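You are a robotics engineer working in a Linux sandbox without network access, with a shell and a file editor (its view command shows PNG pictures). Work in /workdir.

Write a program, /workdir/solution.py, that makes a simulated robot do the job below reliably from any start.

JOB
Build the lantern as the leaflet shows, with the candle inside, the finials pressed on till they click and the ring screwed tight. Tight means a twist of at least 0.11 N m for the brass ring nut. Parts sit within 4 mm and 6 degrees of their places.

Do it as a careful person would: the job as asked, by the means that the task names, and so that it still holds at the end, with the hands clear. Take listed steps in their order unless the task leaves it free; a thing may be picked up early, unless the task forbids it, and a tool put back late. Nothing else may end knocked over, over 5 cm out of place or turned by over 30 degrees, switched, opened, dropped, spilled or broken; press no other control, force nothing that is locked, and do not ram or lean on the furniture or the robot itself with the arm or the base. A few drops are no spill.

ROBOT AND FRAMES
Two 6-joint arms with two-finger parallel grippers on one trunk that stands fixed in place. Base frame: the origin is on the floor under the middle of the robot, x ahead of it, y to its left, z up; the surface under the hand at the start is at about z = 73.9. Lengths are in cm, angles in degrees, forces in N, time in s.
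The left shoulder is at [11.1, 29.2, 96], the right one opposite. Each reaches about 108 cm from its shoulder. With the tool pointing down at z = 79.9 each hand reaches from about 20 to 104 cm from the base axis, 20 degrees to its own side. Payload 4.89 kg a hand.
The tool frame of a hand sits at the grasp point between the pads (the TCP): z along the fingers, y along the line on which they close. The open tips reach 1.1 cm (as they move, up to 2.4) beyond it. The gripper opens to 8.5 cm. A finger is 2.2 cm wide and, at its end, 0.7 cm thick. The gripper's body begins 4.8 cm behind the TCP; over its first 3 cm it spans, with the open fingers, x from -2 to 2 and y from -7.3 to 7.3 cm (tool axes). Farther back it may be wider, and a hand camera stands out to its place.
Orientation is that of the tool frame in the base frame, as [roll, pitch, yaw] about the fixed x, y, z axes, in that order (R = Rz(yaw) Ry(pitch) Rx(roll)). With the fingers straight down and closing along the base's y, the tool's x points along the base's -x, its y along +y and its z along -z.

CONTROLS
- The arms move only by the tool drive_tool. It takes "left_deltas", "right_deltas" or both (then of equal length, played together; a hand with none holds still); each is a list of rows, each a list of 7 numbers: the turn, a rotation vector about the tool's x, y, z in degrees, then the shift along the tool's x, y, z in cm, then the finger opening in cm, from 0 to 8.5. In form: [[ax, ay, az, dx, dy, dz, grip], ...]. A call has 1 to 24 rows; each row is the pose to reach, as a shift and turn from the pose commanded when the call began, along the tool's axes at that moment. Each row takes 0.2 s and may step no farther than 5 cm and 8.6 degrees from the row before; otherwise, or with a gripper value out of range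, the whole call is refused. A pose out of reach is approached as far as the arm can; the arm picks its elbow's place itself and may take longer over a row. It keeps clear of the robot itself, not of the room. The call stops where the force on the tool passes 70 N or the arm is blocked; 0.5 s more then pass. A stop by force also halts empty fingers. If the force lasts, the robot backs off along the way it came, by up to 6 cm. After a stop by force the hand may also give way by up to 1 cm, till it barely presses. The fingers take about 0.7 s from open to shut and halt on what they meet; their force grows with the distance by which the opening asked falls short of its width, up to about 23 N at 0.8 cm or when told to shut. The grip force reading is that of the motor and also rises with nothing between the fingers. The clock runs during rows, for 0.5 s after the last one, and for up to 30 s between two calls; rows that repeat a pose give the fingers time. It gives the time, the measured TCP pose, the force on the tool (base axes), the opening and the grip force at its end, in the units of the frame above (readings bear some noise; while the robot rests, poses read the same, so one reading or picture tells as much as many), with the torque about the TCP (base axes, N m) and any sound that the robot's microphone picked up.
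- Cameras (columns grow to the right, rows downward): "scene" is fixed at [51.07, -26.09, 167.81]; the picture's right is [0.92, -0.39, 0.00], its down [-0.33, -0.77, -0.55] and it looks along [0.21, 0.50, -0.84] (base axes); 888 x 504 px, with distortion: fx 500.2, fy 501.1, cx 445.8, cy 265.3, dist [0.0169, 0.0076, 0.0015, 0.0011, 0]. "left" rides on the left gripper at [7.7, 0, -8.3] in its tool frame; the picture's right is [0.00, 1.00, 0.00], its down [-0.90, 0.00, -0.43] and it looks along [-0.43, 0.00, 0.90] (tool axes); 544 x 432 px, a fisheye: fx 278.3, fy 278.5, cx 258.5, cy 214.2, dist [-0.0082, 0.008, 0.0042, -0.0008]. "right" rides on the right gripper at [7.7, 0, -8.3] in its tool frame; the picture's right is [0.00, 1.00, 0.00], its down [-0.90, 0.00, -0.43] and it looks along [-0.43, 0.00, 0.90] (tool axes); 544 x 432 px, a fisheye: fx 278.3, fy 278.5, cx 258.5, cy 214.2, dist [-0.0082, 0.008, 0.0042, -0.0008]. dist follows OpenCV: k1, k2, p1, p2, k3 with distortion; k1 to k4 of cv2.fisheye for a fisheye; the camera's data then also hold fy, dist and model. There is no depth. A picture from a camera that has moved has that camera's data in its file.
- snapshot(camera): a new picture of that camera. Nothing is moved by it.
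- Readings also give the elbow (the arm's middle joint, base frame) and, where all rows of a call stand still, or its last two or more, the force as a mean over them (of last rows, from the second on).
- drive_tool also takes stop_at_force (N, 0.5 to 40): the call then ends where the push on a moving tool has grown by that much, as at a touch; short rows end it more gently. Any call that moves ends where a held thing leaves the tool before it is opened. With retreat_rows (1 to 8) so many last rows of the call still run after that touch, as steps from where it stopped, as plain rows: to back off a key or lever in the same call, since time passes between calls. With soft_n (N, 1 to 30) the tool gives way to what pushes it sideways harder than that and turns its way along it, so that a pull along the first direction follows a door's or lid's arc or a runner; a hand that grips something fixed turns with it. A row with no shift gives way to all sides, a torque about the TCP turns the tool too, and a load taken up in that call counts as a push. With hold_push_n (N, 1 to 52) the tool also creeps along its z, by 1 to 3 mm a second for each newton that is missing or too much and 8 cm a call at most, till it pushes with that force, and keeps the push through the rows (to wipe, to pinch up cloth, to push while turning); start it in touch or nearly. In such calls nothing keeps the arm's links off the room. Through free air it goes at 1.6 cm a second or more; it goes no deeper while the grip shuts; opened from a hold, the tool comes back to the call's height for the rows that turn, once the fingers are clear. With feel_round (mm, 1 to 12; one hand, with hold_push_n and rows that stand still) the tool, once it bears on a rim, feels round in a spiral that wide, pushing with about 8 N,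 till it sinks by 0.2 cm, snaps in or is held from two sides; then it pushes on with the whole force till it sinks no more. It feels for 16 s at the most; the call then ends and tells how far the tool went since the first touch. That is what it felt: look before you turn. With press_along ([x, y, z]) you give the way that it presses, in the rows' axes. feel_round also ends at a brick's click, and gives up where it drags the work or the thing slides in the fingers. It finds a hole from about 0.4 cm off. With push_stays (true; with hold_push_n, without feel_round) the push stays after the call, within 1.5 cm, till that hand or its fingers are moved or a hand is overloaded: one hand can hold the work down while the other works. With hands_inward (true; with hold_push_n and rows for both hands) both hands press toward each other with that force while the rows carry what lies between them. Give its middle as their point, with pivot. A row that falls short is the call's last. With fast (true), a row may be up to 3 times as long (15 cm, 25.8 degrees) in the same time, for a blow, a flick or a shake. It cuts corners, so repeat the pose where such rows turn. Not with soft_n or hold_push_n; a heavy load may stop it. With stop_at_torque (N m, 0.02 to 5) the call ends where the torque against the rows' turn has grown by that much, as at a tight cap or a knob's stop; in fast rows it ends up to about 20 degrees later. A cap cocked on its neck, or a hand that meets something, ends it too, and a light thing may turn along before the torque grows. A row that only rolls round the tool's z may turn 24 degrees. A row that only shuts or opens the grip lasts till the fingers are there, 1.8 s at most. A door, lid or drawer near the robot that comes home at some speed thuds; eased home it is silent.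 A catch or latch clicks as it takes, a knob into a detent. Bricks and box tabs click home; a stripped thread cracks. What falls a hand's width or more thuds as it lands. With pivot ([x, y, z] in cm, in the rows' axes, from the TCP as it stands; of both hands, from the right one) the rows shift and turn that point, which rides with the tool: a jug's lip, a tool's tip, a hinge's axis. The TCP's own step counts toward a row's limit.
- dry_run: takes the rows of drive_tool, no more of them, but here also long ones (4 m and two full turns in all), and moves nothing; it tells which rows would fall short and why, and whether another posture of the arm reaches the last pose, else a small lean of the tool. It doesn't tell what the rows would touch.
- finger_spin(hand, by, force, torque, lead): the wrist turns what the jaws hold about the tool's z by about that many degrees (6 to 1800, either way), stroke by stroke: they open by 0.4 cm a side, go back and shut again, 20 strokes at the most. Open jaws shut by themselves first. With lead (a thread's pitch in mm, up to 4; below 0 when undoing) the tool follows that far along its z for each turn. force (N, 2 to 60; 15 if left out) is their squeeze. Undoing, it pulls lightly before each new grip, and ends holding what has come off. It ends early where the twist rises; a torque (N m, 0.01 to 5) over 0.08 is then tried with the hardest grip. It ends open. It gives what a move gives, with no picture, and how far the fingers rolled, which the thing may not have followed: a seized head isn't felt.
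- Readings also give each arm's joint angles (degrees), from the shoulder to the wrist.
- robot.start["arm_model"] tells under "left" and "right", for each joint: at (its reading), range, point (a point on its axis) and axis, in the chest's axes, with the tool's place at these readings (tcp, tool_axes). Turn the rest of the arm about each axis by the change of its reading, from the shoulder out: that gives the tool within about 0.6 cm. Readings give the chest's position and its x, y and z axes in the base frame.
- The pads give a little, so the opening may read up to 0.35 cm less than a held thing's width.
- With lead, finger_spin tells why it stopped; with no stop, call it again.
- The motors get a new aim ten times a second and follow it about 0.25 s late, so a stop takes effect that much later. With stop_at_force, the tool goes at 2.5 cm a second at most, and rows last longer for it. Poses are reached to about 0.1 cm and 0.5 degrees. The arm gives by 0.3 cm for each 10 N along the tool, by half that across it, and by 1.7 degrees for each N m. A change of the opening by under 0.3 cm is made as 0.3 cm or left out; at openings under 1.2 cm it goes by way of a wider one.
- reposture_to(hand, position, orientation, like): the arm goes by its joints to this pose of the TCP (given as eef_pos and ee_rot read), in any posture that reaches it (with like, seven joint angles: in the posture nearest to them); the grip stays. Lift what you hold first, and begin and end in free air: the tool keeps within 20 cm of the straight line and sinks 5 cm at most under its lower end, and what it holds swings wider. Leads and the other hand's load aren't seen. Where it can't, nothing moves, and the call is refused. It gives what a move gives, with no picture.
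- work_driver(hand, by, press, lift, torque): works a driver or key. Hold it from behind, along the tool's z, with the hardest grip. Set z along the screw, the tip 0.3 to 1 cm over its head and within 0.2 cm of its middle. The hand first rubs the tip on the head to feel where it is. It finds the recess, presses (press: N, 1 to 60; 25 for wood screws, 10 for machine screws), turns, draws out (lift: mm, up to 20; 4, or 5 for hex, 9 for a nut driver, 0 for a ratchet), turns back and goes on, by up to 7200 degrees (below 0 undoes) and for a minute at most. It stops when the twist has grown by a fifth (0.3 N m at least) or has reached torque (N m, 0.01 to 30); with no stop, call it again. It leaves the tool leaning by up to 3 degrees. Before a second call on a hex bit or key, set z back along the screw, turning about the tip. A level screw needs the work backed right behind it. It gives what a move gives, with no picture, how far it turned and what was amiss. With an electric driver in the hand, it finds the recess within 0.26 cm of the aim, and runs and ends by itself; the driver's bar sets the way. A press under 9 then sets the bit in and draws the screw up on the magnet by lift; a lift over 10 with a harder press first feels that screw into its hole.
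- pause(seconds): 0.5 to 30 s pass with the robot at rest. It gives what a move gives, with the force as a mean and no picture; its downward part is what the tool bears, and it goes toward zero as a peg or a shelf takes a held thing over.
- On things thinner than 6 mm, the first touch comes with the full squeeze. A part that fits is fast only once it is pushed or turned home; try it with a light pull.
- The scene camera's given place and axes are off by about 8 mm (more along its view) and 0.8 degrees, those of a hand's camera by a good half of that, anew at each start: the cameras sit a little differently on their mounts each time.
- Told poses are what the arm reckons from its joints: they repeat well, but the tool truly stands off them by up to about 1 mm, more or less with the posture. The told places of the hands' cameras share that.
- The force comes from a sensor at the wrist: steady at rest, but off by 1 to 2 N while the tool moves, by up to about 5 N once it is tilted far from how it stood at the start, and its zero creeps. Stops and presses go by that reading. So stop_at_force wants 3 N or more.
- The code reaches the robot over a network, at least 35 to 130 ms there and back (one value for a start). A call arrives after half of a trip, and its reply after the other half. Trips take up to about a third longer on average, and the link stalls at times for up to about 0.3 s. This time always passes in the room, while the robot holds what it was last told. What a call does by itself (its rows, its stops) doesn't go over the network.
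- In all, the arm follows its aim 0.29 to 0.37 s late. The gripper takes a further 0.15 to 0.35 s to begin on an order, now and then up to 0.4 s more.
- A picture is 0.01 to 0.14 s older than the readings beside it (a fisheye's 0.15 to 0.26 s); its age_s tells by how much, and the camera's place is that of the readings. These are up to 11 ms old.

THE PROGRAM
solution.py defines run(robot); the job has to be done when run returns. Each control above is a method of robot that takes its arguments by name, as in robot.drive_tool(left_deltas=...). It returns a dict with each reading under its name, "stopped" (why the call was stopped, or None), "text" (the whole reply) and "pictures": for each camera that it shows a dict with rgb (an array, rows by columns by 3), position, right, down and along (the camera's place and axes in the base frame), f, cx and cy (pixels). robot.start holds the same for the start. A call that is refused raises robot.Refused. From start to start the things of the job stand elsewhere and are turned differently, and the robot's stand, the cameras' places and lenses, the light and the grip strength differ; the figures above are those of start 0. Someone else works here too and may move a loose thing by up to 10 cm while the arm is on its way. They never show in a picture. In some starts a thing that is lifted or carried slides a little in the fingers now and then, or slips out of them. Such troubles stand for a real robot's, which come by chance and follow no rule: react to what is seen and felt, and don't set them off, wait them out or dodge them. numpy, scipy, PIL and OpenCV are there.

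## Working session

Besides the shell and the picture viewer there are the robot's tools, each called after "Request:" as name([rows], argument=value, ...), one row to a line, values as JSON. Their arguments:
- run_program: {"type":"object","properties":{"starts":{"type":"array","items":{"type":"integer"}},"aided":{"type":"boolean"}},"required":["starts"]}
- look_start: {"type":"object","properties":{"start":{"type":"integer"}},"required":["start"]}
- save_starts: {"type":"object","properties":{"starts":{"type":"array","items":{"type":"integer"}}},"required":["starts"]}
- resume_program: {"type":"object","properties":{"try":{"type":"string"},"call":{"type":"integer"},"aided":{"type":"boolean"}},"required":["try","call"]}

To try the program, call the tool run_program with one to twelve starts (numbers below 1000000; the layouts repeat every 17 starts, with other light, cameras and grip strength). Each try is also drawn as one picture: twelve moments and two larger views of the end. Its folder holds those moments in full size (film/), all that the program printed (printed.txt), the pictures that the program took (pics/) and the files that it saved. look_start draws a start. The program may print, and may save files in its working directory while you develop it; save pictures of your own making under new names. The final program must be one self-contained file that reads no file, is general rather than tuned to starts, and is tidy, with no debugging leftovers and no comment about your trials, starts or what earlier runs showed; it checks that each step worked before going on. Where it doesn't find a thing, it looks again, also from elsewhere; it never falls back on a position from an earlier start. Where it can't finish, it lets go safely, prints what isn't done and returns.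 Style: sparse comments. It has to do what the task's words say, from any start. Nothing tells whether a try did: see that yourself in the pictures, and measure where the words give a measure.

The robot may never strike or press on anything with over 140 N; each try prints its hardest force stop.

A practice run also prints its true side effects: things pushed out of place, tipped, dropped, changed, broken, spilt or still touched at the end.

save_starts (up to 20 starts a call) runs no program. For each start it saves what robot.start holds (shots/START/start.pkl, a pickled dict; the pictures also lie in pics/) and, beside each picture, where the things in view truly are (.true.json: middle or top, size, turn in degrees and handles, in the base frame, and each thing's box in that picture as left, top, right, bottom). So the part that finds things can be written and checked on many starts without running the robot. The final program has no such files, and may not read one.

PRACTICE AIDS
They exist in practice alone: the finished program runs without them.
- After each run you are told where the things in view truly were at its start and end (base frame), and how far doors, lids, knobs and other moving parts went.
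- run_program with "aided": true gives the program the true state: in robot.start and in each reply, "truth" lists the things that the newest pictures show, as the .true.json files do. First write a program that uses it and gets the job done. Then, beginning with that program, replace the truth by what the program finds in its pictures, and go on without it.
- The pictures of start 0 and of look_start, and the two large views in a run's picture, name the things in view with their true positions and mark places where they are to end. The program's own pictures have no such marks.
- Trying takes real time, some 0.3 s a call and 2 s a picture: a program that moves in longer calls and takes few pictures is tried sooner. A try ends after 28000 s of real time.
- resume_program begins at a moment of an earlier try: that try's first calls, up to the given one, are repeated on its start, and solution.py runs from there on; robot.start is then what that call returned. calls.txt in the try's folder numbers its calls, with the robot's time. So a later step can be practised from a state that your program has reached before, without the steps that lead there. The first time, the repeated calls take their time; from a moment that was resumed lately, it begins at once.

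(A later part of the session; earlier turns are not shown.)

```bash
cd /workdir && cat src/d_vision.py src/e_chart.py
```

```text
# ---------------------------------------------------------------- seeing

TABLE_HEIGHT = 74.0


class Mount:
    """How a camera truly sits against its told place, and the table's tint in it."""

    def __init__(self):
        self.pose, self.tint = np.eye(4), None


class View:
    def __init__(self, picture, mount, tool=None, opening=WIDE_OPEN):
        self.picture, self.mount, self.tool, self.opening = picture, mount, tool, opening
        u, _, vt = np.linalg.svd(np.c_[picture["right"], picture["down"], picture["along"]])
        self.told = shift(*picture["position"])
        self.told[:3, :3] = u @ vt
        light = cv2.GaussianBlur((picture["rgb"] / np.float32(255)) ** 2.2, (0, 0), 0.6)
        red, blue = light[..., 0], light[..., 2]
        bluish = (blue > 1.13 * red) & (blue > 0.05)
        if mount.tint is None and bluish.mean() > 0.03:
            mount.tint = np.median(light[bluish] / blue[bluish, None], axis=0)
        self.balanced = light / (np.float32([0.6, 0.75, 1]) if mount.tint is None else mount.tint)
        bare = abs(np.log((self.balanced[..., 0] + 0.006) / (blue + 0.002))) < 0.4
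        self.bare = ndimage.binary_dilation(ndimage.binary_opening(bare)).astype(np.uint8)

    @property
    def pose(self):
        return self.told @ self.mount.pose

    @property
    def eye(self):
        return self.pose[:3, 3]

    def project(self, points):
        picture, local = self.picture, apply(inv(self.pose), points)
        k, flat, depth = picture.get("dist", np.zeros(5)), local[..., :2], local[..., 2:]
        if picture.get("model") == "fisheye":
            t = np.arctan2(norm(flat)[..., None], depth)
            s = np.minimum(t * t, 3.0)
            flat = unit(flat) * t * (1 + s * (k[0] + s * (k[1] + s * (k[2] + s * k[3]))))
        else:
            flat = flat / np.maximum(depth, 0.1)
            s = np.minimum(norm(flat)[..., None] ** 2, 3.0)
            skew = np.array([k[3], k[2]])
            flat = flat * (1 + s * (k[0] + s * (k[1] + s * k[4])) + 2 * (flat @ skew)[..., None]) + s * skew
        return flat * [picture["f"], picture.get("fy", picture["f"])] + [picture["cx"], picture["cy"]]

    def open_area(self):
        """Pixels that show neither the picture's rim nor the robot."""
        area = np.zeros(self.bare.shape, np.uint8)
        area[5:-5, 5:-5] = 1
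        if self.tool is not None:
            rows, columns = np.indices(area.shape)
            area[np.hypot(columns - self.picture["cx"], rows - self.picture["cy"]) > 1.1 * self.picture["f"]] = 0
            for solid in fingers(*[round(self.opening, 1)] * 2).solids:
                self.blank(area, apply(self.tool, solid.corners))
        return area

    def blank(self, area, corners):
        hull = cv2.convexHull(self.project((corners[:, None] + corners) / 2).reshape(-1, 2).astype(np.int32))
        cv2.fillConvexPoly(area, hull, 0)
        cv2.polylines(area, [hull], True, 0, 8)

    def shows(self, pixels):
        return sample(self.open_area, pixels, cv2.INTER_NEAREST) > 0

    def on_table(self, pixels):
        return sample(self.bare, pixels, cv2.INTER_NEAREST) > 0

    def silhouette(self, things):
        mask = np.zeros_like(self.bare)
        for thing in things:
            mask |= paint(mask.shape, thing.kind, lambda corners: self.project(apply(thing.pose, corners)))
        return mask


def paint(size, kind, project):
    mask, through = np.zeros(size, np.uint8), kind.shape.cuts if kind in (FRAME, PANEL) else []
    for piece in kind.shape.solids + through:
        hull = cv2.convexHull((project(piece.corners) * 16).astype(np.int32))
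        cv2.fillConvexPoly(mask, hull, int(piece not in through), shift=4)
    return mask


def sample(image, pixels, how=cv2.INTER_LINEAR):
    flat = pixels.reshape(-1, 2).astype(np.float32)
    rows = np.pad(flat, ((0, 256 - len(flat) % 256), (0, 0))).reshape(-1, 256, 2)
    values = cv2.remap(image, rows, None, how, borderMode=cv2.BORDER_REPLICATE).reshape(-1, *image.shape[2:])
    return values[:len(flat)].reshape(pixels.shape[:-1] + image.shape[2:])


class Table:
    """The blue top. Its x runs away from the robot, and walls stand at its far side and its left end."""

    def __init__(self, views, height):
        cells = np.dstack([*np.mgrid[10:170:0.5, -150:150:0.5], np.full((320, 600), height)])
        votes = 0
        for view in views:
            pixels = view.project(cells)
            steep = angle(view.eye - cells, UP) < 68
            votes = votes + view.shows(pixels) * steep * np.where(view.on_table(pixels), 3, -1)
        labels, count = ndimage.label(ndimage.binary_closing(ndimage.binary_opening(votes > 0, iterations=3),
                                                             iterations=5))
        if not count:
            raise Failed("the table is not in sight")
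        top = ndimage.binary_fill_holes(labels == 1 + np.bincount(labels.ravel())[1:].argmax())
        rim = cells[top & ~ndimage.binary_erosion(top)]

        def straightness(yaw):
            x, y, _ = apply(turn(z=-yaw), rim).T
            return sum((np.bincount((v - v.min()).astype(int)) ** 2).sum() for v in (x, y))

        way = turn(z=max(np.arange(-45, 45, 0.25), key=straightness))
        way = max(way @ QUARTERS, key=lambda T: np.ptp(rim @ T[:3, 1]) + rim.mean(0) @ T[:3, 0])
        low, high = np.percentile(apply(inv(way), rim), (3, 97), axis=0)
        self.pose, self.half = way @ shift(*(low + high) / 2), (high - low)[:2] / 2

    @property
    def height(self):
        return self.pose[2, 3]

    def boxes(self, pad=0.0):
        x, y = self.half
        clouds = [block(x + 2, y + 2, (-70, 0)), block((x, x + 50), 200, 150), block(200, (y, y + 50), 150)]
        return Boxes.around(clouds, (pad, 0, 0)).at(self.pose)

    def grid(self, step):
        x, y = self.half
        return np.array([self.pose @ shift(a, b) for a in np.arange(-x, x, step) for b in np.arange(-y, y, step)])

    def inset(self, points):
        """How far points lie inside the table's edges."""
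        return (self.half - abs(apply(inv(self.pose), points)[..., :2])).min(-1)


class Edges:
    """The edges of a thing that should show in a view, and where the picture has them."""

    def __init__(self, view, thing, others=(), silhouette=None):
        self.view, self.thing, self.silhouette = view, thing, silhouette
        points, steps = thing.kind.shape.outline(apply(inv(thing.pose), view.eye))
        world = apply(thing.pose, points)
        use = np.flatnonzero(view.shows(view.project(world)))
        for other in others:
            if other is not thing:
                use = use[~other.hides(view.eye, world[use])]
        self.points, self.steps = points[use], steps[use]

    def search(self, reach):
        view, pose = self.view, self.thing.pose
        self.world = apply(pose, self.points)
        self.pixels = view.project(self.world)
        along = (view.project(apply(pose, self.points + self.steps / 100)) - self.pixels) * 100
        self.across, self.length = unit(along)[:, ::-1] * [1, -1], np.minimum(norm(along) / 3, 1)
        offsets = np.arange(-reach - 1, reach + 1.1, 0.5)
        probes = self.pixels[:, None] + self.across[:, None] * offsets[:, None]
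        profile = np.maximum(sample(view.balanced, probes, cv2.INTER_CUBIC), 0)
        change = profile[:, 2:] - profile[:, :-2]
        slope = norm(change * [0.6, 0.8, 1]) * 116 / (profile.mean((1, 2))[:, None] + 0.003) ** 0.545
        if self.silhouette is not None:
            outer = sample(self.silhouette, self.pixels + 3 * self.across, cv2.INTER_NEAREST) == 0
            bare = ndimage.gaussian_filter1d(view.on_table(probes) * 100.0, 2)
            slope = (bare[:, 2:] - bare[:, :-2]) * outer[:, None]
        elif self.thing.kind in UNMIXING:
            # Shading misleads on round things; the table's share of a pixel does not.
            mix = [-UNMIXING[self.thing.kind], 0, 1]
            level = np.maximum((profile @ mix).max(1), 0)[:, None]
            backed = view.on_table(self.pixels + self.across * (reach + 1))
            slope[backed] = (change @ mix * 200 / (level + 0.003) ** 0.545)[backed]
        middle = slope[:, 1:-1]
        peaks = (middle >= slope[:, 2:]) & (middle > slope[:, :-2]) & (middle > 6)
        merit = np.sqrt(peaks * abs(middle)) * np.exp(-(offsets[2:-2] / reach) ** 2)
        best = merit.argmax(1)
        before, peak, after = (slope[np.arange(len(best)), best + k] for k in range(3))
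        self.miss = offsets[best + 2] + np.clip(0.25 * (before - after) / np.minimum(before - 2 * peak + after, -1e-6), -1, 1)
        self.weight = self.length * peaks.any(1) * np.minimum(peak / 25, 1) ** 2
        return self

    def rates(self, frame):
        """Pixels across the edges for each cm and degree that the thing moves in a frame."""
        probes = self.view.project(self.world[:, None] + np.eye(3) / 1000) - self.pixels[:, None]
        slope = (probes * self.across[:, None]).sum(-1) * 1000
        return np.c_[slope @ frame[:3, :3], np.radians(np.cross(self.world - frame[:3, 3], slope)) @ frame[:3, :3]]


class Play:
    """Things, or a camera's mount, that may shift and turn together in a frame, by about these cm and degrees."""

    def __init__(self, movers, spread, frame=None):
        self.movers, self.spread, self.total = movers, np.array(spread) + 1e-4, np.zeros(6)
        self.frame = shift(*movers[0].centre) if frame is None else frame

    def rates(self, edges):
        if edges.view.mount in self.movers:
            return -edges.rates(edges.view.pose)
        return edges.rates(self.frame) if edges.thing in self.movers else np.zeros((len(edges.points), 6))

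    def move(self, step):
        self.total += step
        for mover in self.movers:
            mover.pose = self.frame @ shift(*step[:3]) @ turn(*step[3:]) @ inv(self.frame) @ mover.pose


def sliding(*things):
    return Play(things, [1, 1, 0, 0, 0, 20])


def fit(views, things, plays, others=(), reaches=(5, 3, 2, 2), rough=False):
    """Moves what has play till the things' edges lie on those in the pictures; gives how well each thing's do.

    A rough fit goes by the outlines against the table alone."""
    prior = np.hstack([play.spread for play in plays]) ** -2.0
    for count, reach in enumerate(reaches):
        if count % 2 == 0:
            masks = [view.silhouette({*things, *others}) if rough else None for view in views]
            found = [Edges(view, thing, others, mask) for view, mask in zip(views, masks) for thing in things]
        found = [edges.search(reach) for edges in found if len(edges.points) > 5]
        if not found:
            break
        rates = np.vstack([np.hstack([play.rates(edges) for play in plays]) for edges in found])
        miss, weight = np.hstack([e.miss for e in found]), np.hstack([e.weight for e in found])
        total, step = np.hstack([play.total for play in plays]), np.zeros(len(prior))
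        for scale in reach * np.array([0.6, 0.45, 0.35, 0.3, 0.25, 0.25]):
            trusted = rates.T * (weight / (1 + ((miss - rates @ step) / scale) ** 2) ** 2)
            step = np.linalg.solve(trusted @ rates + np.diag(prior), trusted @ miss - prior * total)
        for play, part in zip(plays, step.reshape(-1, 6)):
            play.move(part)
    return [support([edges for edges in found if edges.thing is thing]) for thing in things]


def support(found):
    """The share of the expected edges that is there."""
    found = [edges.search(2) for edges in found if len(edges.points) > 5]
    return sum(e.length @ ((e.weight > 0) & (abs(e.miss) < 1.2)) for e in found) / (sum(e.length.sum() for e in found) + 1)


class Spot:
    """The best views of a place, to try guesses at what stands there."""

    def __init__(self, views, place, others):
        def worth(view):
            hidden = any(other.hides(view.eye, place[None])[0] for other in others)
            return norm(view.eye - place) + angle(view.eye - place, UP) / 2 + 100 * hidden

        self.views = sorted((view for view in views if view.shows(view.project(place))), key=worth)[:6]
        self.others, self.free = list(others), [view.open_area & ~view.silhouette(others) for view in self.views]

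    def shows_gone(self, thing):
        """Whether the table shows where the thing should be."""
        drawn = [cv2.erode(view.silhouette([thing]), None) & view.open_area for view in self.views]
        return sum((mask & view.bare).sum() for mask, view in zip(drawn, self.views)) > 0.15 * sum(map(np.sum, drawn)) + 10

    def rate(self, thing, play, reaches=(6, 4, 3, 2, 2)):
        """Fits a guess and tells how well its edges and its silhouette suit."""
        edges, = fit(self.views, [thing], [play], self.others, reaches)
        return 0 if self.shows_gone(thing) else 0.7 * edges + 0.3 * self.judge(thing)

    def identify(self, chart, window, kinds):
        """The likeliest thing that rests in a window of the chart, and how well it suits."""
        found = [(0, None)]
        for kind in kinds:
            for rest in range(len(kind.rests)):
                if guesses := chart.guesses(kind, rest, window)[:6]:
                    thing = max(guesses, key=self.judge)
                    fit(self.views, [thing], [sliding(thing)], self.others, (5, 3), rough=True)
                    found.append((self.judge(thing) - 0.05 * (rest != (kind in (FINIAL, RING))), thing))
        return max(found, key=lambda pair: pair[0])

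    def judge(self, thing):
        """How well its silhouette covers what is not table there, less for a wrong hue."""
        both, either, colours = 0, 1, [np.ones((1, 3))]
        for view, free in zip(self.views, self.free):
            drawn, rim = view.silhouette([thing]), 2 * int(view.picture["f"] / norm(view.eye - thing.centre)) + 1
            seen = cv2.dilate(drawn, np.ones((rim, rim), np.uint8)) & free & ~view.bare
            both += cv2.countNonZero(seen & drawn)
            either += cv2.countNonZero(seen | drawn & free) + 1
            colours.append(view.balanced[cv2.erode(seen & drawn, np.ones((2, 2), np.uint8)) > 0])
        colours = np.vstack(colours) + 0.002
        hue = np.median(np.log(colours[:, :2] / colours[:, 1:]), axis=0)
        return both / either - 0.4 * max(norm(hue - HUES[thing.kind.colour]) - 0.2, 0)


class Chart:
    """The table from above: where no view sees the blue top."""
    CELL = 0.25

    def __init__(self, views, table, known=()):
        self.table, (x, y) = table, table.half
        cells = np.dstack(np.mgrid[-x:x:self.CELL, -y:y:self.CELL])
        self.points = apply(table.pose, np.pad(cells, ((0, 0), (0, 0), (0, 1))))
        seen = covered = np.zeros(cells.shape[:2])
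        for view in views:
            pixels = view.project(self.points + 0.7 * UP)
            free = view.open_area & ~cv2.dilate(view.silhouette(known), np.ones((7, 7), np.uint8))
            weight = sample(free, pixels, cv2.INTER_NEAREST) * np.clip((60 - angle(view.eye - self.points, UP)) / 15, 0, 1)
            seen, covered = seen + weight, covered + weight * ~view.on_table(pixels)
        self.covered = ((covered / (seen + 0.02)) ** 3 * (table.inset(self.points) > 0.6)).astype(np.float32)
        self.unseen = seen < 0.5
        for thing in known:
            self.explain(thing)

    @staticmethod
    @functools.cache
    def stencils(kind, rest):
        shape, pose = kind.shape, kind.rests[rest]
        half = int((shape.radius + 1.5) / Chart.CELL)
        cells = np.dstack([*np.mgrid[-half:half + 1, -half:half + 1] * Chart.CELL, np.zeros((2 * half + 1,) * 2)])
        yaws = np.arange(0, 360 if rest else 360 / len(kind.twins), 3.0 if shape.radius > 6 else 15.0)
        out = []
        for T in turns(2, yaws) @ shift(*-apply(pose, shape.centre)[:2]) @ pose:
            mask = paint(cells.shape[:2], kind, lambda corners: apply(T, corners)[:, 1::-1] / Chart.CELL + half)
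            band = abs(ndimage.distance_transform_edt(1 - mask) - 2.5) < 2
            if kind is LEAFLET:
                mask, band = (part * (apply(inv(T), cells)[..., 0] < 6) for part in (mask, band))
            if kind is not LEAFLET or T[0, 0] > 0.7:
                out.append((T, (mask / mask.sum() - band / band.sum()).astype(np.float32)))
        return out

    def guesses(self, kind, rest=0, window=np.s_[:, :]):
        """For each turn the place where such a thing fits best, the best of them first."""
        found = []
        for T, stencil in self.stencils(kind, rest):
            merit = cv2.filter2D(self.covered[window], -1, stencil, borderType=cv2.BORDER_CONSTANT)
            at = np.unravel_index(merit.argmax(), merit.shape)
            found.append((merit[at], Thing(kind, placed(self.table.pose, self.points[window][at]) @ T)))
        return [thing for merit, thing in sorted(found, key=lambda pair: -pair[0]) if merit > 0.3]

    def explain(self, thing):
        if thing.kind is LEAFLET:
            x, y, _ = np.moveaxis(apply(inv(thing.pose), self.points), -1, 0)
            under = (x > -0.7) & (abs(y) < 21.7 + 0.05 * x)
        else:
            T = shift(*self.table.half) @ inv(self.table.pose) @ thing.pose
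            mask = paint(self.covered.shape, thing.kind, lambda corners: apply(T, corners)[:, 1::-1] / self.CELL)
            under = ndimage.binary_dilation(mask, iterations=2)
        self.covered[under] = self.unseen[under] = 0

    def patches(self):
        """Windows round what is still unexplained, with their middles, the largest first."""
        labels, count = ndimage.label(ndimage.gaussian_filter(self.covered, 2) > 0.3)
        sizes = ndimage.sum(self.covered, labels, range(1, count + 1)) * self.CELL ** 2
        windows = ndimage.find_objects(labels)
        return [(tuple(slice(max(s.start - 10, 0), s.stop + 10) for s in windows[k]), self.points[labels == k + 1].mean(0))
                for k in np.argsort(-sizes) if sizes[k] > 1.2]

    def blind_spots(self):
        labels, count = ndimage.label(ndimage.binary_opening(self.unseen, iterations=3))
        return [self.points[labels == k + 1].mean(0) for k in np.argsort(-np.bincount(labels.ravel())[1:])]


class Traces:
    """What the views show of a missing thing, however it may lie."""
    CELL = 0.3

    def __init__(self, views, table, known, kind):
        self.views, self.table, self.known, self.kind, self.signs = views, table, known, kind, []
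        alike = [thing for thing in known if thing.kind.colour in (kind.colour, "oak") or thing.kind is LEAFLET]
        rim = np.vstack([np.linspace(a, b, 40) for a, b in itertools.pairwise(block(*table.half - 1, 0)[[0, 2, 6, 4, 0]])])
        for view in views:
            top = cv2.fillPoly(np.zeros_like(view.bare), [view.project(apply(table.pose, rim)).astype(np.int32)], 1)
            light = cv2.GaussianBlur(view.balanced, (0, 0), 1) + 0.002
            hued = norm(np.log(light[..., :2] / light[..., 1:]) - HUES[kind.colour]) < 0.3
            hued |= (view.picture["rgb"][..., 0] > 245) & (kind.colour != "dark")
            new, contrasting = (1 - cv2.dilate(view.silhouette(things), np.ones((5, 5))) for things in (known, alike))
            sign = np.where(view.bare, -2, top * np.maximum(0.7 * new, hued * contrasting)) * view.open_area
            self.signs.append(cv2.GaussianBlur(sign.astype(np.float32), (0, 0), 1))

    def at(self, points):
        return sum((sample(sign, view.project(points)) for sign, view in zip(self.signs, self.views)), 0 * points[..., 0])

    def places(self):
        points = self.table.grid(1.0)[:, None, :3, 3] + np.arange(0.6, 18)[:, None] * UP
        weight = self.at(points)
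        for _ in range(2):
            if weight.max() > 1.5:
                strong = points[weight > 0.7 * weight.max()][:2000]
                close = norm(strong[:, None] - strong) < self.kind.shape.radius
                place = strong[close[close.sum(1).argmax()]].mean(0)
                yield place
                weight[norm(points - place) < self.kind.shape.radius + 2] = 0

    def guesses(self, place):
        """Unlike poses about a place that cover the most traces, found by climbing from many random ones."""
        shape, chance = self.kind.shape, np.random.default_rng(0)
        ticks = np.arange(-1.5 * shape.radius - 2, 1.5 * shape.radius + 2, self.CELL)
        cells = place + np.stack(np.meshgrid(ticks, ticks, ticks, indexing="ij"), axis=-1)
        field, above = np.full(cells.shape[:3], -6.0), cells[..., 2] > self.table.height - 0.1
        field[above] = self.at(cells[above])
        for other in self.known:
            test = (field > -2) & (norm(cells - other.centre) < other.kind.shape.radius)
            field[test] -= 6 * (other.distance(cells[test]) < -0.1)
        body = chance.uniform(shape.corners.min(0), shape.corners.max(0), (3000, 3))
        body = np.vstack([body[shape.distance(body) < 0][:80], chance.permutation(shape.edge_samples[0])[:40]]) - shape.centre
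        count = 1500
        axes, middle = Rotation.random(count, chance).as_matrix(), place + chance.normal(0, shape.radius / 4, (count, 3))
        for size in shape.radius / 5 * 0.62 ** np.arange(6):
            smooth, merit = ndimage.gaussian_filter(field, size / self.CELL / 3), np.full(count, -np.inf)
            for _ in range(40):
                turned = Rotation.from_rotvec(chance.normal(0, size / shape.radius, (count, 3))).as_matrix() @ axes
                moved = middle + chance.normal(0, size / 2, (count, 3))
                index = ((body @ turned.transpose(0, 2, 1) + moved[:, None] - cells[0, 0, 0]) / self.CELL).round().astype(int)
                value = smooth.take(np.ravel_multi_index(index.T, smooth.shape, mode="clip")).mean(0)
                better = value > merit
                axes[better], middle[better], merit[better] = turned[better], moved[better], value[better]
            count = count * 2 // 3
            axes, middle = (values[np.argsort(-merit)[:count]] for values in (axes, middle))
        poses = np.tile(np.eye(4), (count, 1, 1))
        poses[:, :3, :3], poses[:, :3, 3] = axes, middle - axes @ shape.centre
        while len(poses):
            yield Thing(self.kind, poses[0])
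            distance, swing = gap(poses[:, None], poses[0] @ self.kind.twins)
            poses = poses[((distance > 1) | (swing > 20)).all(1)]


def groove_signs(views, post, others):
    """For each quarter turn of a post, how much darker than their flanks its grooves would be."""
    lines = [(0.85, 12.5)] * 6 + [(1.1, z) for z in np.arange(5, 12.1)]
    probes = np.array([[(x, y, z) for y in (-0.75, 0, 0.75)] for x, z in lines])
    faces = np.zeros(4)
    for view, (k, quarter) in itertools.product(views, enumerate(QUARTERS)):
        face = Thing(POST, post.pose @ quarter)
        points = apply(face.pose, probes).reshape(-1, 3)
        pixels = view.project(points)
        hidden = np.any([thing.hides(view.eye, points) for thing in [face, *others] if thing is not post], axis=0)
        light = np.log(sample(view.balanced, pixels)[:, 0] + 0.003).reshape(-1, 3)
        normals = np.where(probes[:, :1, 0] > 1, face.pose[:3, 0], face.pose[:3, 2])
        weight = np.clip((normals * unit(view.eye - points[1::3])).sum(1) * 3 - 0.3, 0, 1)
        weight *= (view.shows(pixels) & ~hidden).reshape(-1, 3).all(1) * np.minimum(norm(pixels[::3] - pixels[1::3]) / 9, 1) ** 2
        faces[k] += weight @ np.clip(light[:, ::2].mean(1) - light[:, 1] - 0.15, -0.15, 0.4)
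    return faces + np.roll(faces, -1)
```

```bash
cd /workdir && cat src/f_plan.py src/g_moves.py
```

```text
# ---------------------------------------------------------------- planning

LENS = np.array([7.7, 0.0, -8.3])
BERTH = 1.6


def leanings(tilts, around, yaws):
    """Tool orientations that lean from straight down."""
    ways = [(tilt, way) for tilt in tilts for way in (range(0, 360, around) if tilt else [0])]
    return np.vstack([turn(z=way) @ turn(y=tilt) @ turns(2, np.arange(0.0, 360, yaws) - way) @ DOWN
                      for tilt, way in ways])


LEANINGS = leanings((0, 15, 30, 45, 60), 30, 30)


def aimed(orientations, point, target):
    """The tool poses that bring a point of the tool to the target."""
    poses = orientations.copy()
    poses[..., :3, 3] = target - orientations[..., :3, :3] @ point
    return poses


def effort(a, b):
    """Roughly the seconds that a move between two postures takes."""
    return norm((a - b) / [16, 22, 36, 60, 38, 40])


class Space:
    """Where one hand may go."""

    def __init__(self, hand, table, clutter):
        self.hand, self.floor = hand, table.height + 0.06
        self.close = table.boxes(-1.0) + clutter.at(np.eye(4), 0.1)
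        self.wide = table.boxes(BERTH) + clutter.at(np.eye(4), BERTH)

    def room(self, q, carried, wide=False):
        """Clearance for a stack of postures; carried are the boxes of fingers and load in the tool's frame."""
        room, good = np.full(len(q), -9.0), np.flatnonzero(~np.isnan(q[:, 0]))
        for part in np.array_split(good, len(good) // 400 + 1) if len(good) else ():
            body, own = arm_boxes(self.hand, q[part])
            body = body + carried.at(tool_at(self.hand, q[part]))
            lowest = (body.poses[..., 2, 3] - (abs(body.poses[..., 2, :3]) * body.halves).sum(-1) - body.pads).min(1)
            clear = body.clearance(self.wide if wide else self.close, 1.0)
            room[part] = np.where(lowest > self.floor, np.minimum(own, clear), np.minimum(clear, -1))
        return room

    def best(self, q, cost, carried, wide=True):
        """Indices of the free postures, the cheapest first."""
        order = np.argsort(cost)[:np.isfinite(cost).sum()]
        for first in range(0, len(order), 60):
            part = order[first:first + 60]
            yield from part[self.room(q[part], carried, wide) >= 0]

    def raised(self, q):
        """Postures above this one, drawn toward the shoulder where the arm is too short."""
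        tool = tool_at(self.hand, q)
        inward = unit((MIRROR[self.hand][:3, :3] @ SHOULDER - tool[:3, 3]) * [1, 1, 0])
        yield q
        for height in (4, 9, 15, 22, 30):
            tries = joints_for(self.hand, np.array([shift(*UP * height + inward * d) @ tool for d in range(0, 24, 2)]))
            yield from tries[abs(tries[:, 5] - q[5]) < 60][:1]

    def route(self, start, goal, carried):
        ends = np.array([start, goal])
        tight, places = self.room(ends, carried, True), tool_at(self.hand, ends)[:, :3, 3]

        def free(a, b):
            q = np.linspace(a, b, 3 + int(14 * effort(a, b)))
            away = norm(tool_at(self.hand, q)[:, None, :3, 3] - places)
            return (self.room(q, carried, True) > np.minimum(tight + 0.15 * away, 0).min(1) - 0.3).all()

        nodes = [start, goal, *list(self.raised(start))[1:], *list(self.raised(goal))[1:]]
        chance, known = np.random.default_rng(0), {}
        for extra in (0, 8, 20, 40):
            for share in chance.random(extra):
                pan, *_, roll = start + share * (goal - start)
                nodes.append(np.array([pan, 15, 85, 110, 90, roll * 0.9]) + chance.uniform(-1, 1, 6) * [20, 25, 20, 30, 30, 15])
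            cost = effort(np.array(nodes)[:, None], np.array(nodes)) + 0.4
            while True:
                for (i, j), passable in known.items():
                    cost[i, j] = cost[j, i] = cost[i, j] * passable
                before = dijkstra(cost, indices=1, return_predecessors=True)[1]
                if before[0] < 0:
                    break
                path = [0]
                while path[-1] != 1:
                    path.append(before[path[-1]])
                legs = [leg for leg in zip(path, path[1:]) if leg not in known]
                if all(known.setdefault((i, j), free(nodes[i], nodes[j])) for i, j in legs):
                    return [nodes[i] for i in path]
        raise Failed(f"no free way for the {self.hand} arm")


class Hold:
    """Grips at one place of a part: tool poses in its frame, tilted about the line on which the fingers close.

    A pad entry tells where the place lies on the pads: off their middle, and behind their ends."""

    def __init__(self, kind, place, yaws, width, opening, tilts, pads, cost=0.0, seats=True):
        self.width, self.opening, self.seats = width, opening, seats
        self.boxes = fingers(width, opening).boxes
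        grips = list(itertools.product(yaws, tilts, pads + [(-off, depth) for off, depth in pads if off]))
        poses = np.array([place @ turn(z=yaw) @ DOWN @ turn(y=tilt) @ shift(off, 0, depth - fingertip(width))
                          for yaw, tilt, (off, depth) in grips])
        costs = np.array([cost + 0.4 / min(depth, 1.1 - abs(off)) + 0.2 / depth for _, _, (off, depth) in grips])
        palm = HAND_BODY + Boxes.around([block(2.0, 7.3, (-9.3, -4.8))], 0.3)
        free = palm.at(poses).clearance(kind.shape.boxes) > 0
        free &= [fingers(width + 0.7, opening).distance(apply(inv(T), kind.shape.corners)).min() > 0 for T in poses]
        self.poses, self.costs = poses[free], costs[free]


def fan(limit, step):
    return np.arange(-limit, limit + 1, step)


def lying(kind, height):
    """A level frame on the axis of a lying part, its y across it."""
    return placed(inv(kind.rests[1]) @ turn(z=90), UP * height)


HOLDS = {
    BASE: [Hold(BASE, shift(0, -3.96, 1.85), (0, 180), 4.5, 6.2, fan(30, 10), [(0, 0.6), (0.5, 0.4)])],
    CANDLE: [Hold(CANDLE, shift(z=2.8), [0], 3.8, 5.8, fan(75, 15), [(0, 1.1), (0.2, 0.7)])],
    POST: [Hold(POST, shift(z=11), (0, 90, 180, 270), 2.2, 3.8, fan(90, 10), [(0, 1.6), (0, 0.9), (0.4, 0.6)]),
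           *[Hold(POST, shift(z=z), (0, 90, 180, 270), 2.2, 3.8, fan(150, 15), [(0, 0.8)], 1, False) for z in (3, 7)]],
    PANEL: [Hold(PANEL, shift(z=8.9), [0], 0.6, 2.2, fan(40, 8), [(0, 1.5), (0, 0.8)]),
            *[Hold(PANEL, shift(2.4, 0, z), (0, 180), 0.6, 2.2, fan(180, 20), [(0, 0.8)], 1, False) for z in (1.5, 5.5, 9)],
            *[Hold(PANEL, shift(z=z), [90], 7.4, 8.5, fan(140, 10), [(0, 0.8), (0, 0.22), (0.9, 0.13)], 1, False)
              for z in (2, 4.5, 7, 9.5)]],
    FRAME: [Hold(FRAME, shift(0, 4.46, 0.5), (0, 180), 3.1, 5.0, fan(24, 8), [(0, 0.38), (0.4, 0.28), (0.7, 0.22)])],
    FINIAL: [Hold(FINIAL, shift(z=1.25), [0], 2.1, 3.4, fan(136, 8), [(0, 0.85), (0.3, 0.6), (0.33, 0.48)]),
             Hold(FINIAL, lying(FINIAL, 1.15), (-25, 25, 155, 205), 2.3, 3.6, fan(48, 12), [(0, 0.9), (0.6, 0.6)], 1, False),
             Hold(FINIAL, lying(FINIAL, 1.15), (-55, 55, 125, 235), 2.5, 3.8, fan(48, 12), [(0, 0.9), (0.6, 0.6)], 2, False)],
    ROOF: [Hold(ROOF, shift(z=4.4), [0], 2.4, 4.4, fan(30, 10), [(0, 0.7)]),
           Hold(ROOF, shift(z=4.4), [0], 2.4, 4.4, (-70, -55, 55, 70), [(0.5, 0.5)])],
    RING: [Hold(RING, shift(z=3.6), [0], 0.55, 3.0, [0], [(0, 1.6)]),
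           Hold(RING, lying(RING, 0.1), (0, 180), 2.3, 4.4, fan(45, 9), [(0, 0.9), (0, 0.42), (0.15, 0.55)], 0, False),
           Hold(RING, lying(RING, 0.1), (-25, 25, 155, 205), 2.3, 3.6, fan(45, 9), [(0.15, 0.55), (0.6, 0.7)], 2, False)],
}
LANTERN = Boxes.around([block(7.2, 7.2, (0, 2.4)), block(6, 6, (0, 17))])
HOVER = 5.0
STANDING_DROP = 1.4  # the fingers reach below the ring's foot while they stand it up
Move = collections.namedtuple("Move", "cost part hand hold grip twin goal seats")


def strain(q):
    """A cost for postures near the ends of the joints' ranges."""
    slack = np.minimum(q - JOINT_LOW, JOINT_HIGH - q) / [10, 10, 16, 15, 25, 15]
    return np.nan_to_num((np.maximum(1 - slack, 0) ** 2).sum(-1) * 2, nan=np.inf)


class Stop:
    """A pose of a part on its way, with the cost and the best twin for each grip of each hand there."""

    def __init__(self, spaces, kind, pose, seat=False):
        self.pose, self.lift = pose, kind.fit + 2.5 if seat else HOVER
        self.grips, costs, twins = [], [], []
        for space, hold in itertools.product(spaces, HOLDS[kind]):
            tools = pose @ kind.twins @ hold.poses[:, None]
            lean, skew = angle(tools[..., :3, 2], -UP), abs(tools[..., 2, 1])
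            cost = np.where((lean < 105) & (skew < 0.3) & (hold.seats or not seat), lean / 40 + 8 * skew, np.inf)
            if seat:
                cost += np.maximum(-tools[..., 2, 0], 0) ** 2 * 4
            for height in (0, self.lift, *np.arange(1.5, self.lift - 1, 2.5)):
                live = np.isfinite(cost)
                q = joints_for(space.hand, shift(z=height) @ tools[live])
                room = space.room(q, hold.boxes)
                cost[live] += np.where(room > (0 if seat else -0.5), (room < 0) * (2 - 10 * room), np.inf)
                if height in (0, self.lift):
                    cost[live] += strain(q) / 2 + np.maximum(1 - room, 0) ** 2
            self.grips += [(space.hand, hold, grip) for grip in hold.poses]
            costs.append(cost.min(1) + hold.costs / 2)
            twins.append(kind.twins[cost.argmin(1)])
        self.costs, self.twins = np.hstack(costs), np.vstack(twins)


class Bench:
    """What stands where on the table, and how to get a part from one place to another."""

    def __init__(self, table, things):
        self.table, self.things, self.built = table, things, []
        self.shunned = []

    def all(self, *kinds):
        return [thing for thing in self.things if thing.kind in kinds]

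    def loose(self, *kinds):
        return [thing for thing in self.all(*kinds) if thing not in self.built]

    @property
    def base(self):
        return self.all(BASE)[0]

    def missing(self):
        return [kind for kind in (BASE, *STEPS) if len(self.all(kind)) < max(len(kind.seats), 1)]

    def near(self, place, reach, but=None):
        return [thing for thing in self.things if thing is not but and thing.distance(place) < reach]

    def groups(self):
        """The base and the racks, each with what it holds."""
        racks = [[rack] + [part for part in self.loose(RACKS[rack.kind]) if gap(rack.pose @ rack.kind.seats, part.pose)[0].min() < 1]
                 for rack in self.all(*RACKS)]
        return [[self.base, *self.built], *racks]

    def free_slots(self, kind, but=None):
        slots = [rack.pose @ slot for rack in self.all(*RACKS) if RACKS[rack.kind] is kind for slot in rack.kind.seats]
        return [slot for slot in slots if all(gap(slot, part.pose)[0] > 2 for part in self.all(kind) if part is not but)]

    def clutter(self, *but):
        """The room that things take; before they are found, all the room that they might."""
        x, y = self.table.half
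        if len(self.things) <= len(but):
            return Boxes.around([block(x, y, (0, 17)), block((35 - x, x), y, (0, 27))]).at(self.table.pose)
        return functools.reduce(Boxes.__add__, [thing.boxes for thing in self.things if thing not in but])

    def seats(self, kind):
        """The empty seats for a kind, the farthest first."""
        empty = [seat for seat in kind.seats
                 if all(gap(self.base.pose @ seat, part.pose)[0] > 2 for part in self.built if part.kind is kind)]
        return sorted(empty, key=lambda seat: -(self.base.pose @ seat)[0, 3])

    def free_places(self, part, avoid=None):
        """Roomy places on the table within easy reach, the best first."""
        places, fixed = self.table.grid(2.0), self.clutter(part) + LANTERN.at(self.base.pose if avoid is None else avoid, 4)
        size = np.ptp(part.kind.shape.corners, axis=0).max() * 0.6
        room = Boxes.around([block(0, 0, (0, 20))], size).at(places).clearance(fixed, 12.0)
        inset, reach = self.table.inset(places[:, :3, 3]) - size, np.array([span(hand, places) for hand in HANDS])
        cost = 12 / np.maximum(room, 0.1) + 12 / np.clip(inset, 0.1, 12) + np.maximum(reach.min(0) - 78, 0) / 3
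        cost += Boxes.around([block(0, 0, (40, 40))]).at(places).clearance(self.table.boxes(), 35.0) / -6
        cost[(room < 1.5) | (inset < 2)] = np.inf
        for stretch in (np.maximum(reach.max(0) - 84, 0) / 3, gap(places, part.pose)[0] / 15) * 2:
            best = np.argmin(cost + stretch)
            if np.isfinite(cost[best]):
                yield places[best]
                cost[gap(places, places[best])[0] < 7] = np.inf

    def layovers(self, part):
        """Batches of poses in which a part can be put down to take it anew."""
        yield [slot @ T for slot in self.free_slots(part.kind, part) for T in (QUARTERS if part.kind is POST else AS_IS)]
        for place in self.free_places(part):
            yield resting(part, place)

    def plan(self, part, goals, seat=False, direct=False):
        """The first move on the cheapest way of a part to one of the goals."""
        spaces = [Space(hand, self.table, self.clutter(part)) for hand in HANDS]
        stops = [Stop(spaces, part.kind, part.pose)] + [Stop(spaces, part.kind, goal, seat) for goal in goals]
        extra = [sum(2.0 * (hand == move.hand and hold is move.hold and gap(grip, move.grip)[1] < 12)
                     for move in self.shunned) for hand, hold, grip in stops[0].grips]
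        for tried, batch in enumerate(itertools.chain([[]], [] if direct else self.layovers(part))):
            stops += [Stop(spaces, part.kind, pose) for pose in batch]
            costs = np.array([stop.costs for stop in stops])
            legs = costs[:, None] + costs + extra + 3
            total, before = dijkstra(legs.min(-1), indices=0, return_predecessors=True)
            end = 1 + total[1:len(goals) + 1].argmin()
            if total[end] < 11 + 4 * tried or np.isinf(costs[0].min() + costs[1:len(goals) + 1].min()):
                break
        cost = total[end]
        while before[end] > 0:
            end = before[end]
        way = legs[0, end].argmin()
        (hand, hold, grip), twin = stops[0].grips[way], stops[0].twins[way]
        return Move(cost, part, hand, hold, grip, twin, stops[end].pose @ stops[end].twins[way], seat and end <= len(goals))

    def next_move(self, kind):
        """The next move toward filling a seat of this kind."""
        for seat in self.seats(kind):
            goals = [shift(z=kind.proud) @ self.base.pose @ seat]
            for part in sorted(self.loose(kind), key=lambda part: self.plan(part, goals, True, direct=True).cost):
                if np.isfinite((move := self.plan(part, goals, True)).cost):
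                    return move
        raise Failed(f"no {kind.name} is found that can be brought to its place")

    def in_the_way(self, site):
        """Parts that could not be taken with the lantern at the site."""
        def shut_in(part):
            spaces = [Space(hand, self.table, LANTERN.at(site, 0.7)) for hand in HANDS]
            return (part.boxes.at(AS_IS).clearance(LANTERN.at(site)) < min(gap(site, self.base.pose)[0], 1.5)
                    or Stop(spaces, part.kind, part.pose).costs.min() > 3)

        return [part for part in self.loose(CANDLE, FRAME, FINIAL, ROOF, RING)
                if gap(site, part.pose)[0] < 24 and shut_in(part)]

    def next_clearing(self, site):
        """The next move toward having the base at the site with room around it, if any is left."""
        for part in self.in_the_way(site):
            return self.plan(part, [pose for place in self.free_places(part, site) for pose in resting(part, place)])
        if gap(site, self.base.pose)[0] > 1:
            return self.plan(self.base, [site])

    def rehearse(self, site):
        """The cost of the whole job with the base at the site."""
        twin, cost = Bench(self.table, [Thing(thing.kind, thing.pose) for thing in self.things]), 0
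        while cost < 60 and (move := twin.next_clearing(site)):
            cost, move.part.pose = cost + move.cost + 4, move.goal
        for kind in STEPS:
            for seat in twin.seats(kind)[:len(twin.loose(kind))]:
                goal, part = twin.base.pose @ seat, max(twin.loose(kind), key=lambda part: part.pose[0, 3])
                cost, part.pose = cost + min(twin.plan(part, [shift(z=kind.proud) @ goal], True).cost, 60), goal
                twin.built.append(part)
        return cost

    def best_site(self):
        sites = (self.table.grid(2.0)[:, None] @ turns(2, np.arange(0, 90, 22.5))).reshape(-1, 4, 4)
        corners = sites[:, None, :3, :3] @ block(7.2, 7.2, 0)[..., None] + sites[:, None, :3, 3:]
        sites = sites[self.table.inset(corners[..., 0]).min(1) > 3]
        cost = 30 / self.table.inset(sites[:, :3, 3])
        for kind, easy in ((PANEL, 80), (POST, 84)):
            for part in self.loose(kind):
                cost += (np.maximum(span(min(HANDS, key=lambda hand: span(hand, part.pose)), sites) - easy, 0) / 5) ** 2
        for thing in self.things:
            room = LANTERN.at(sites).clearance(thing.boxes, 8.0)
            if thing.kind in (LEAFLET, *RACKS):
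                cost += np.where(room > 2, 12 / np.maximum(room, 2), np.inf)
            elif thing.kind is not BASE:
                cost += 5 * (room < 1.5) + (8 - np.maximum(room, 0)) / 4
        trials = [self.base.pose]
        for _ in range(4):
            trials.append(sites[cost.argmin()])
            distance, swing = gap(sites, trials[-1])
            cost += 20 * np.exp(-(distance / 7) ** 2) * (abs(wrap(swing, 90)) < 30)
        return min(trials, key=self.rehearse)


def span(hand, poses):
    return norm((poses[..., :3, 3] - MIRROR[hand][:3, :3] @ SHOULDER)[..., :2])


def resting(part, place):
    """Poses of a part about a place on the table: standing, or lying if it does now."""
    kind, poses = part.kind, []
    for k, rest in enumerate(kind.rests):
        if (k or kind not in RACKS.values()) and (not k or (k == 1 or kind is POST) and part.pose[2, 2] < 0.8):
            yaws = np.arange(0, 360 if k else 360 / len(kind.twins), 45.0 if k or kind is RING else 30.0)
            poses += list(place @ turns(2, yaws) @ shift(*-apply(rest, kind.shape.centre)[:2], STANDING_DROP * (kind is RING and not k)) @ rest)
    return poses
```

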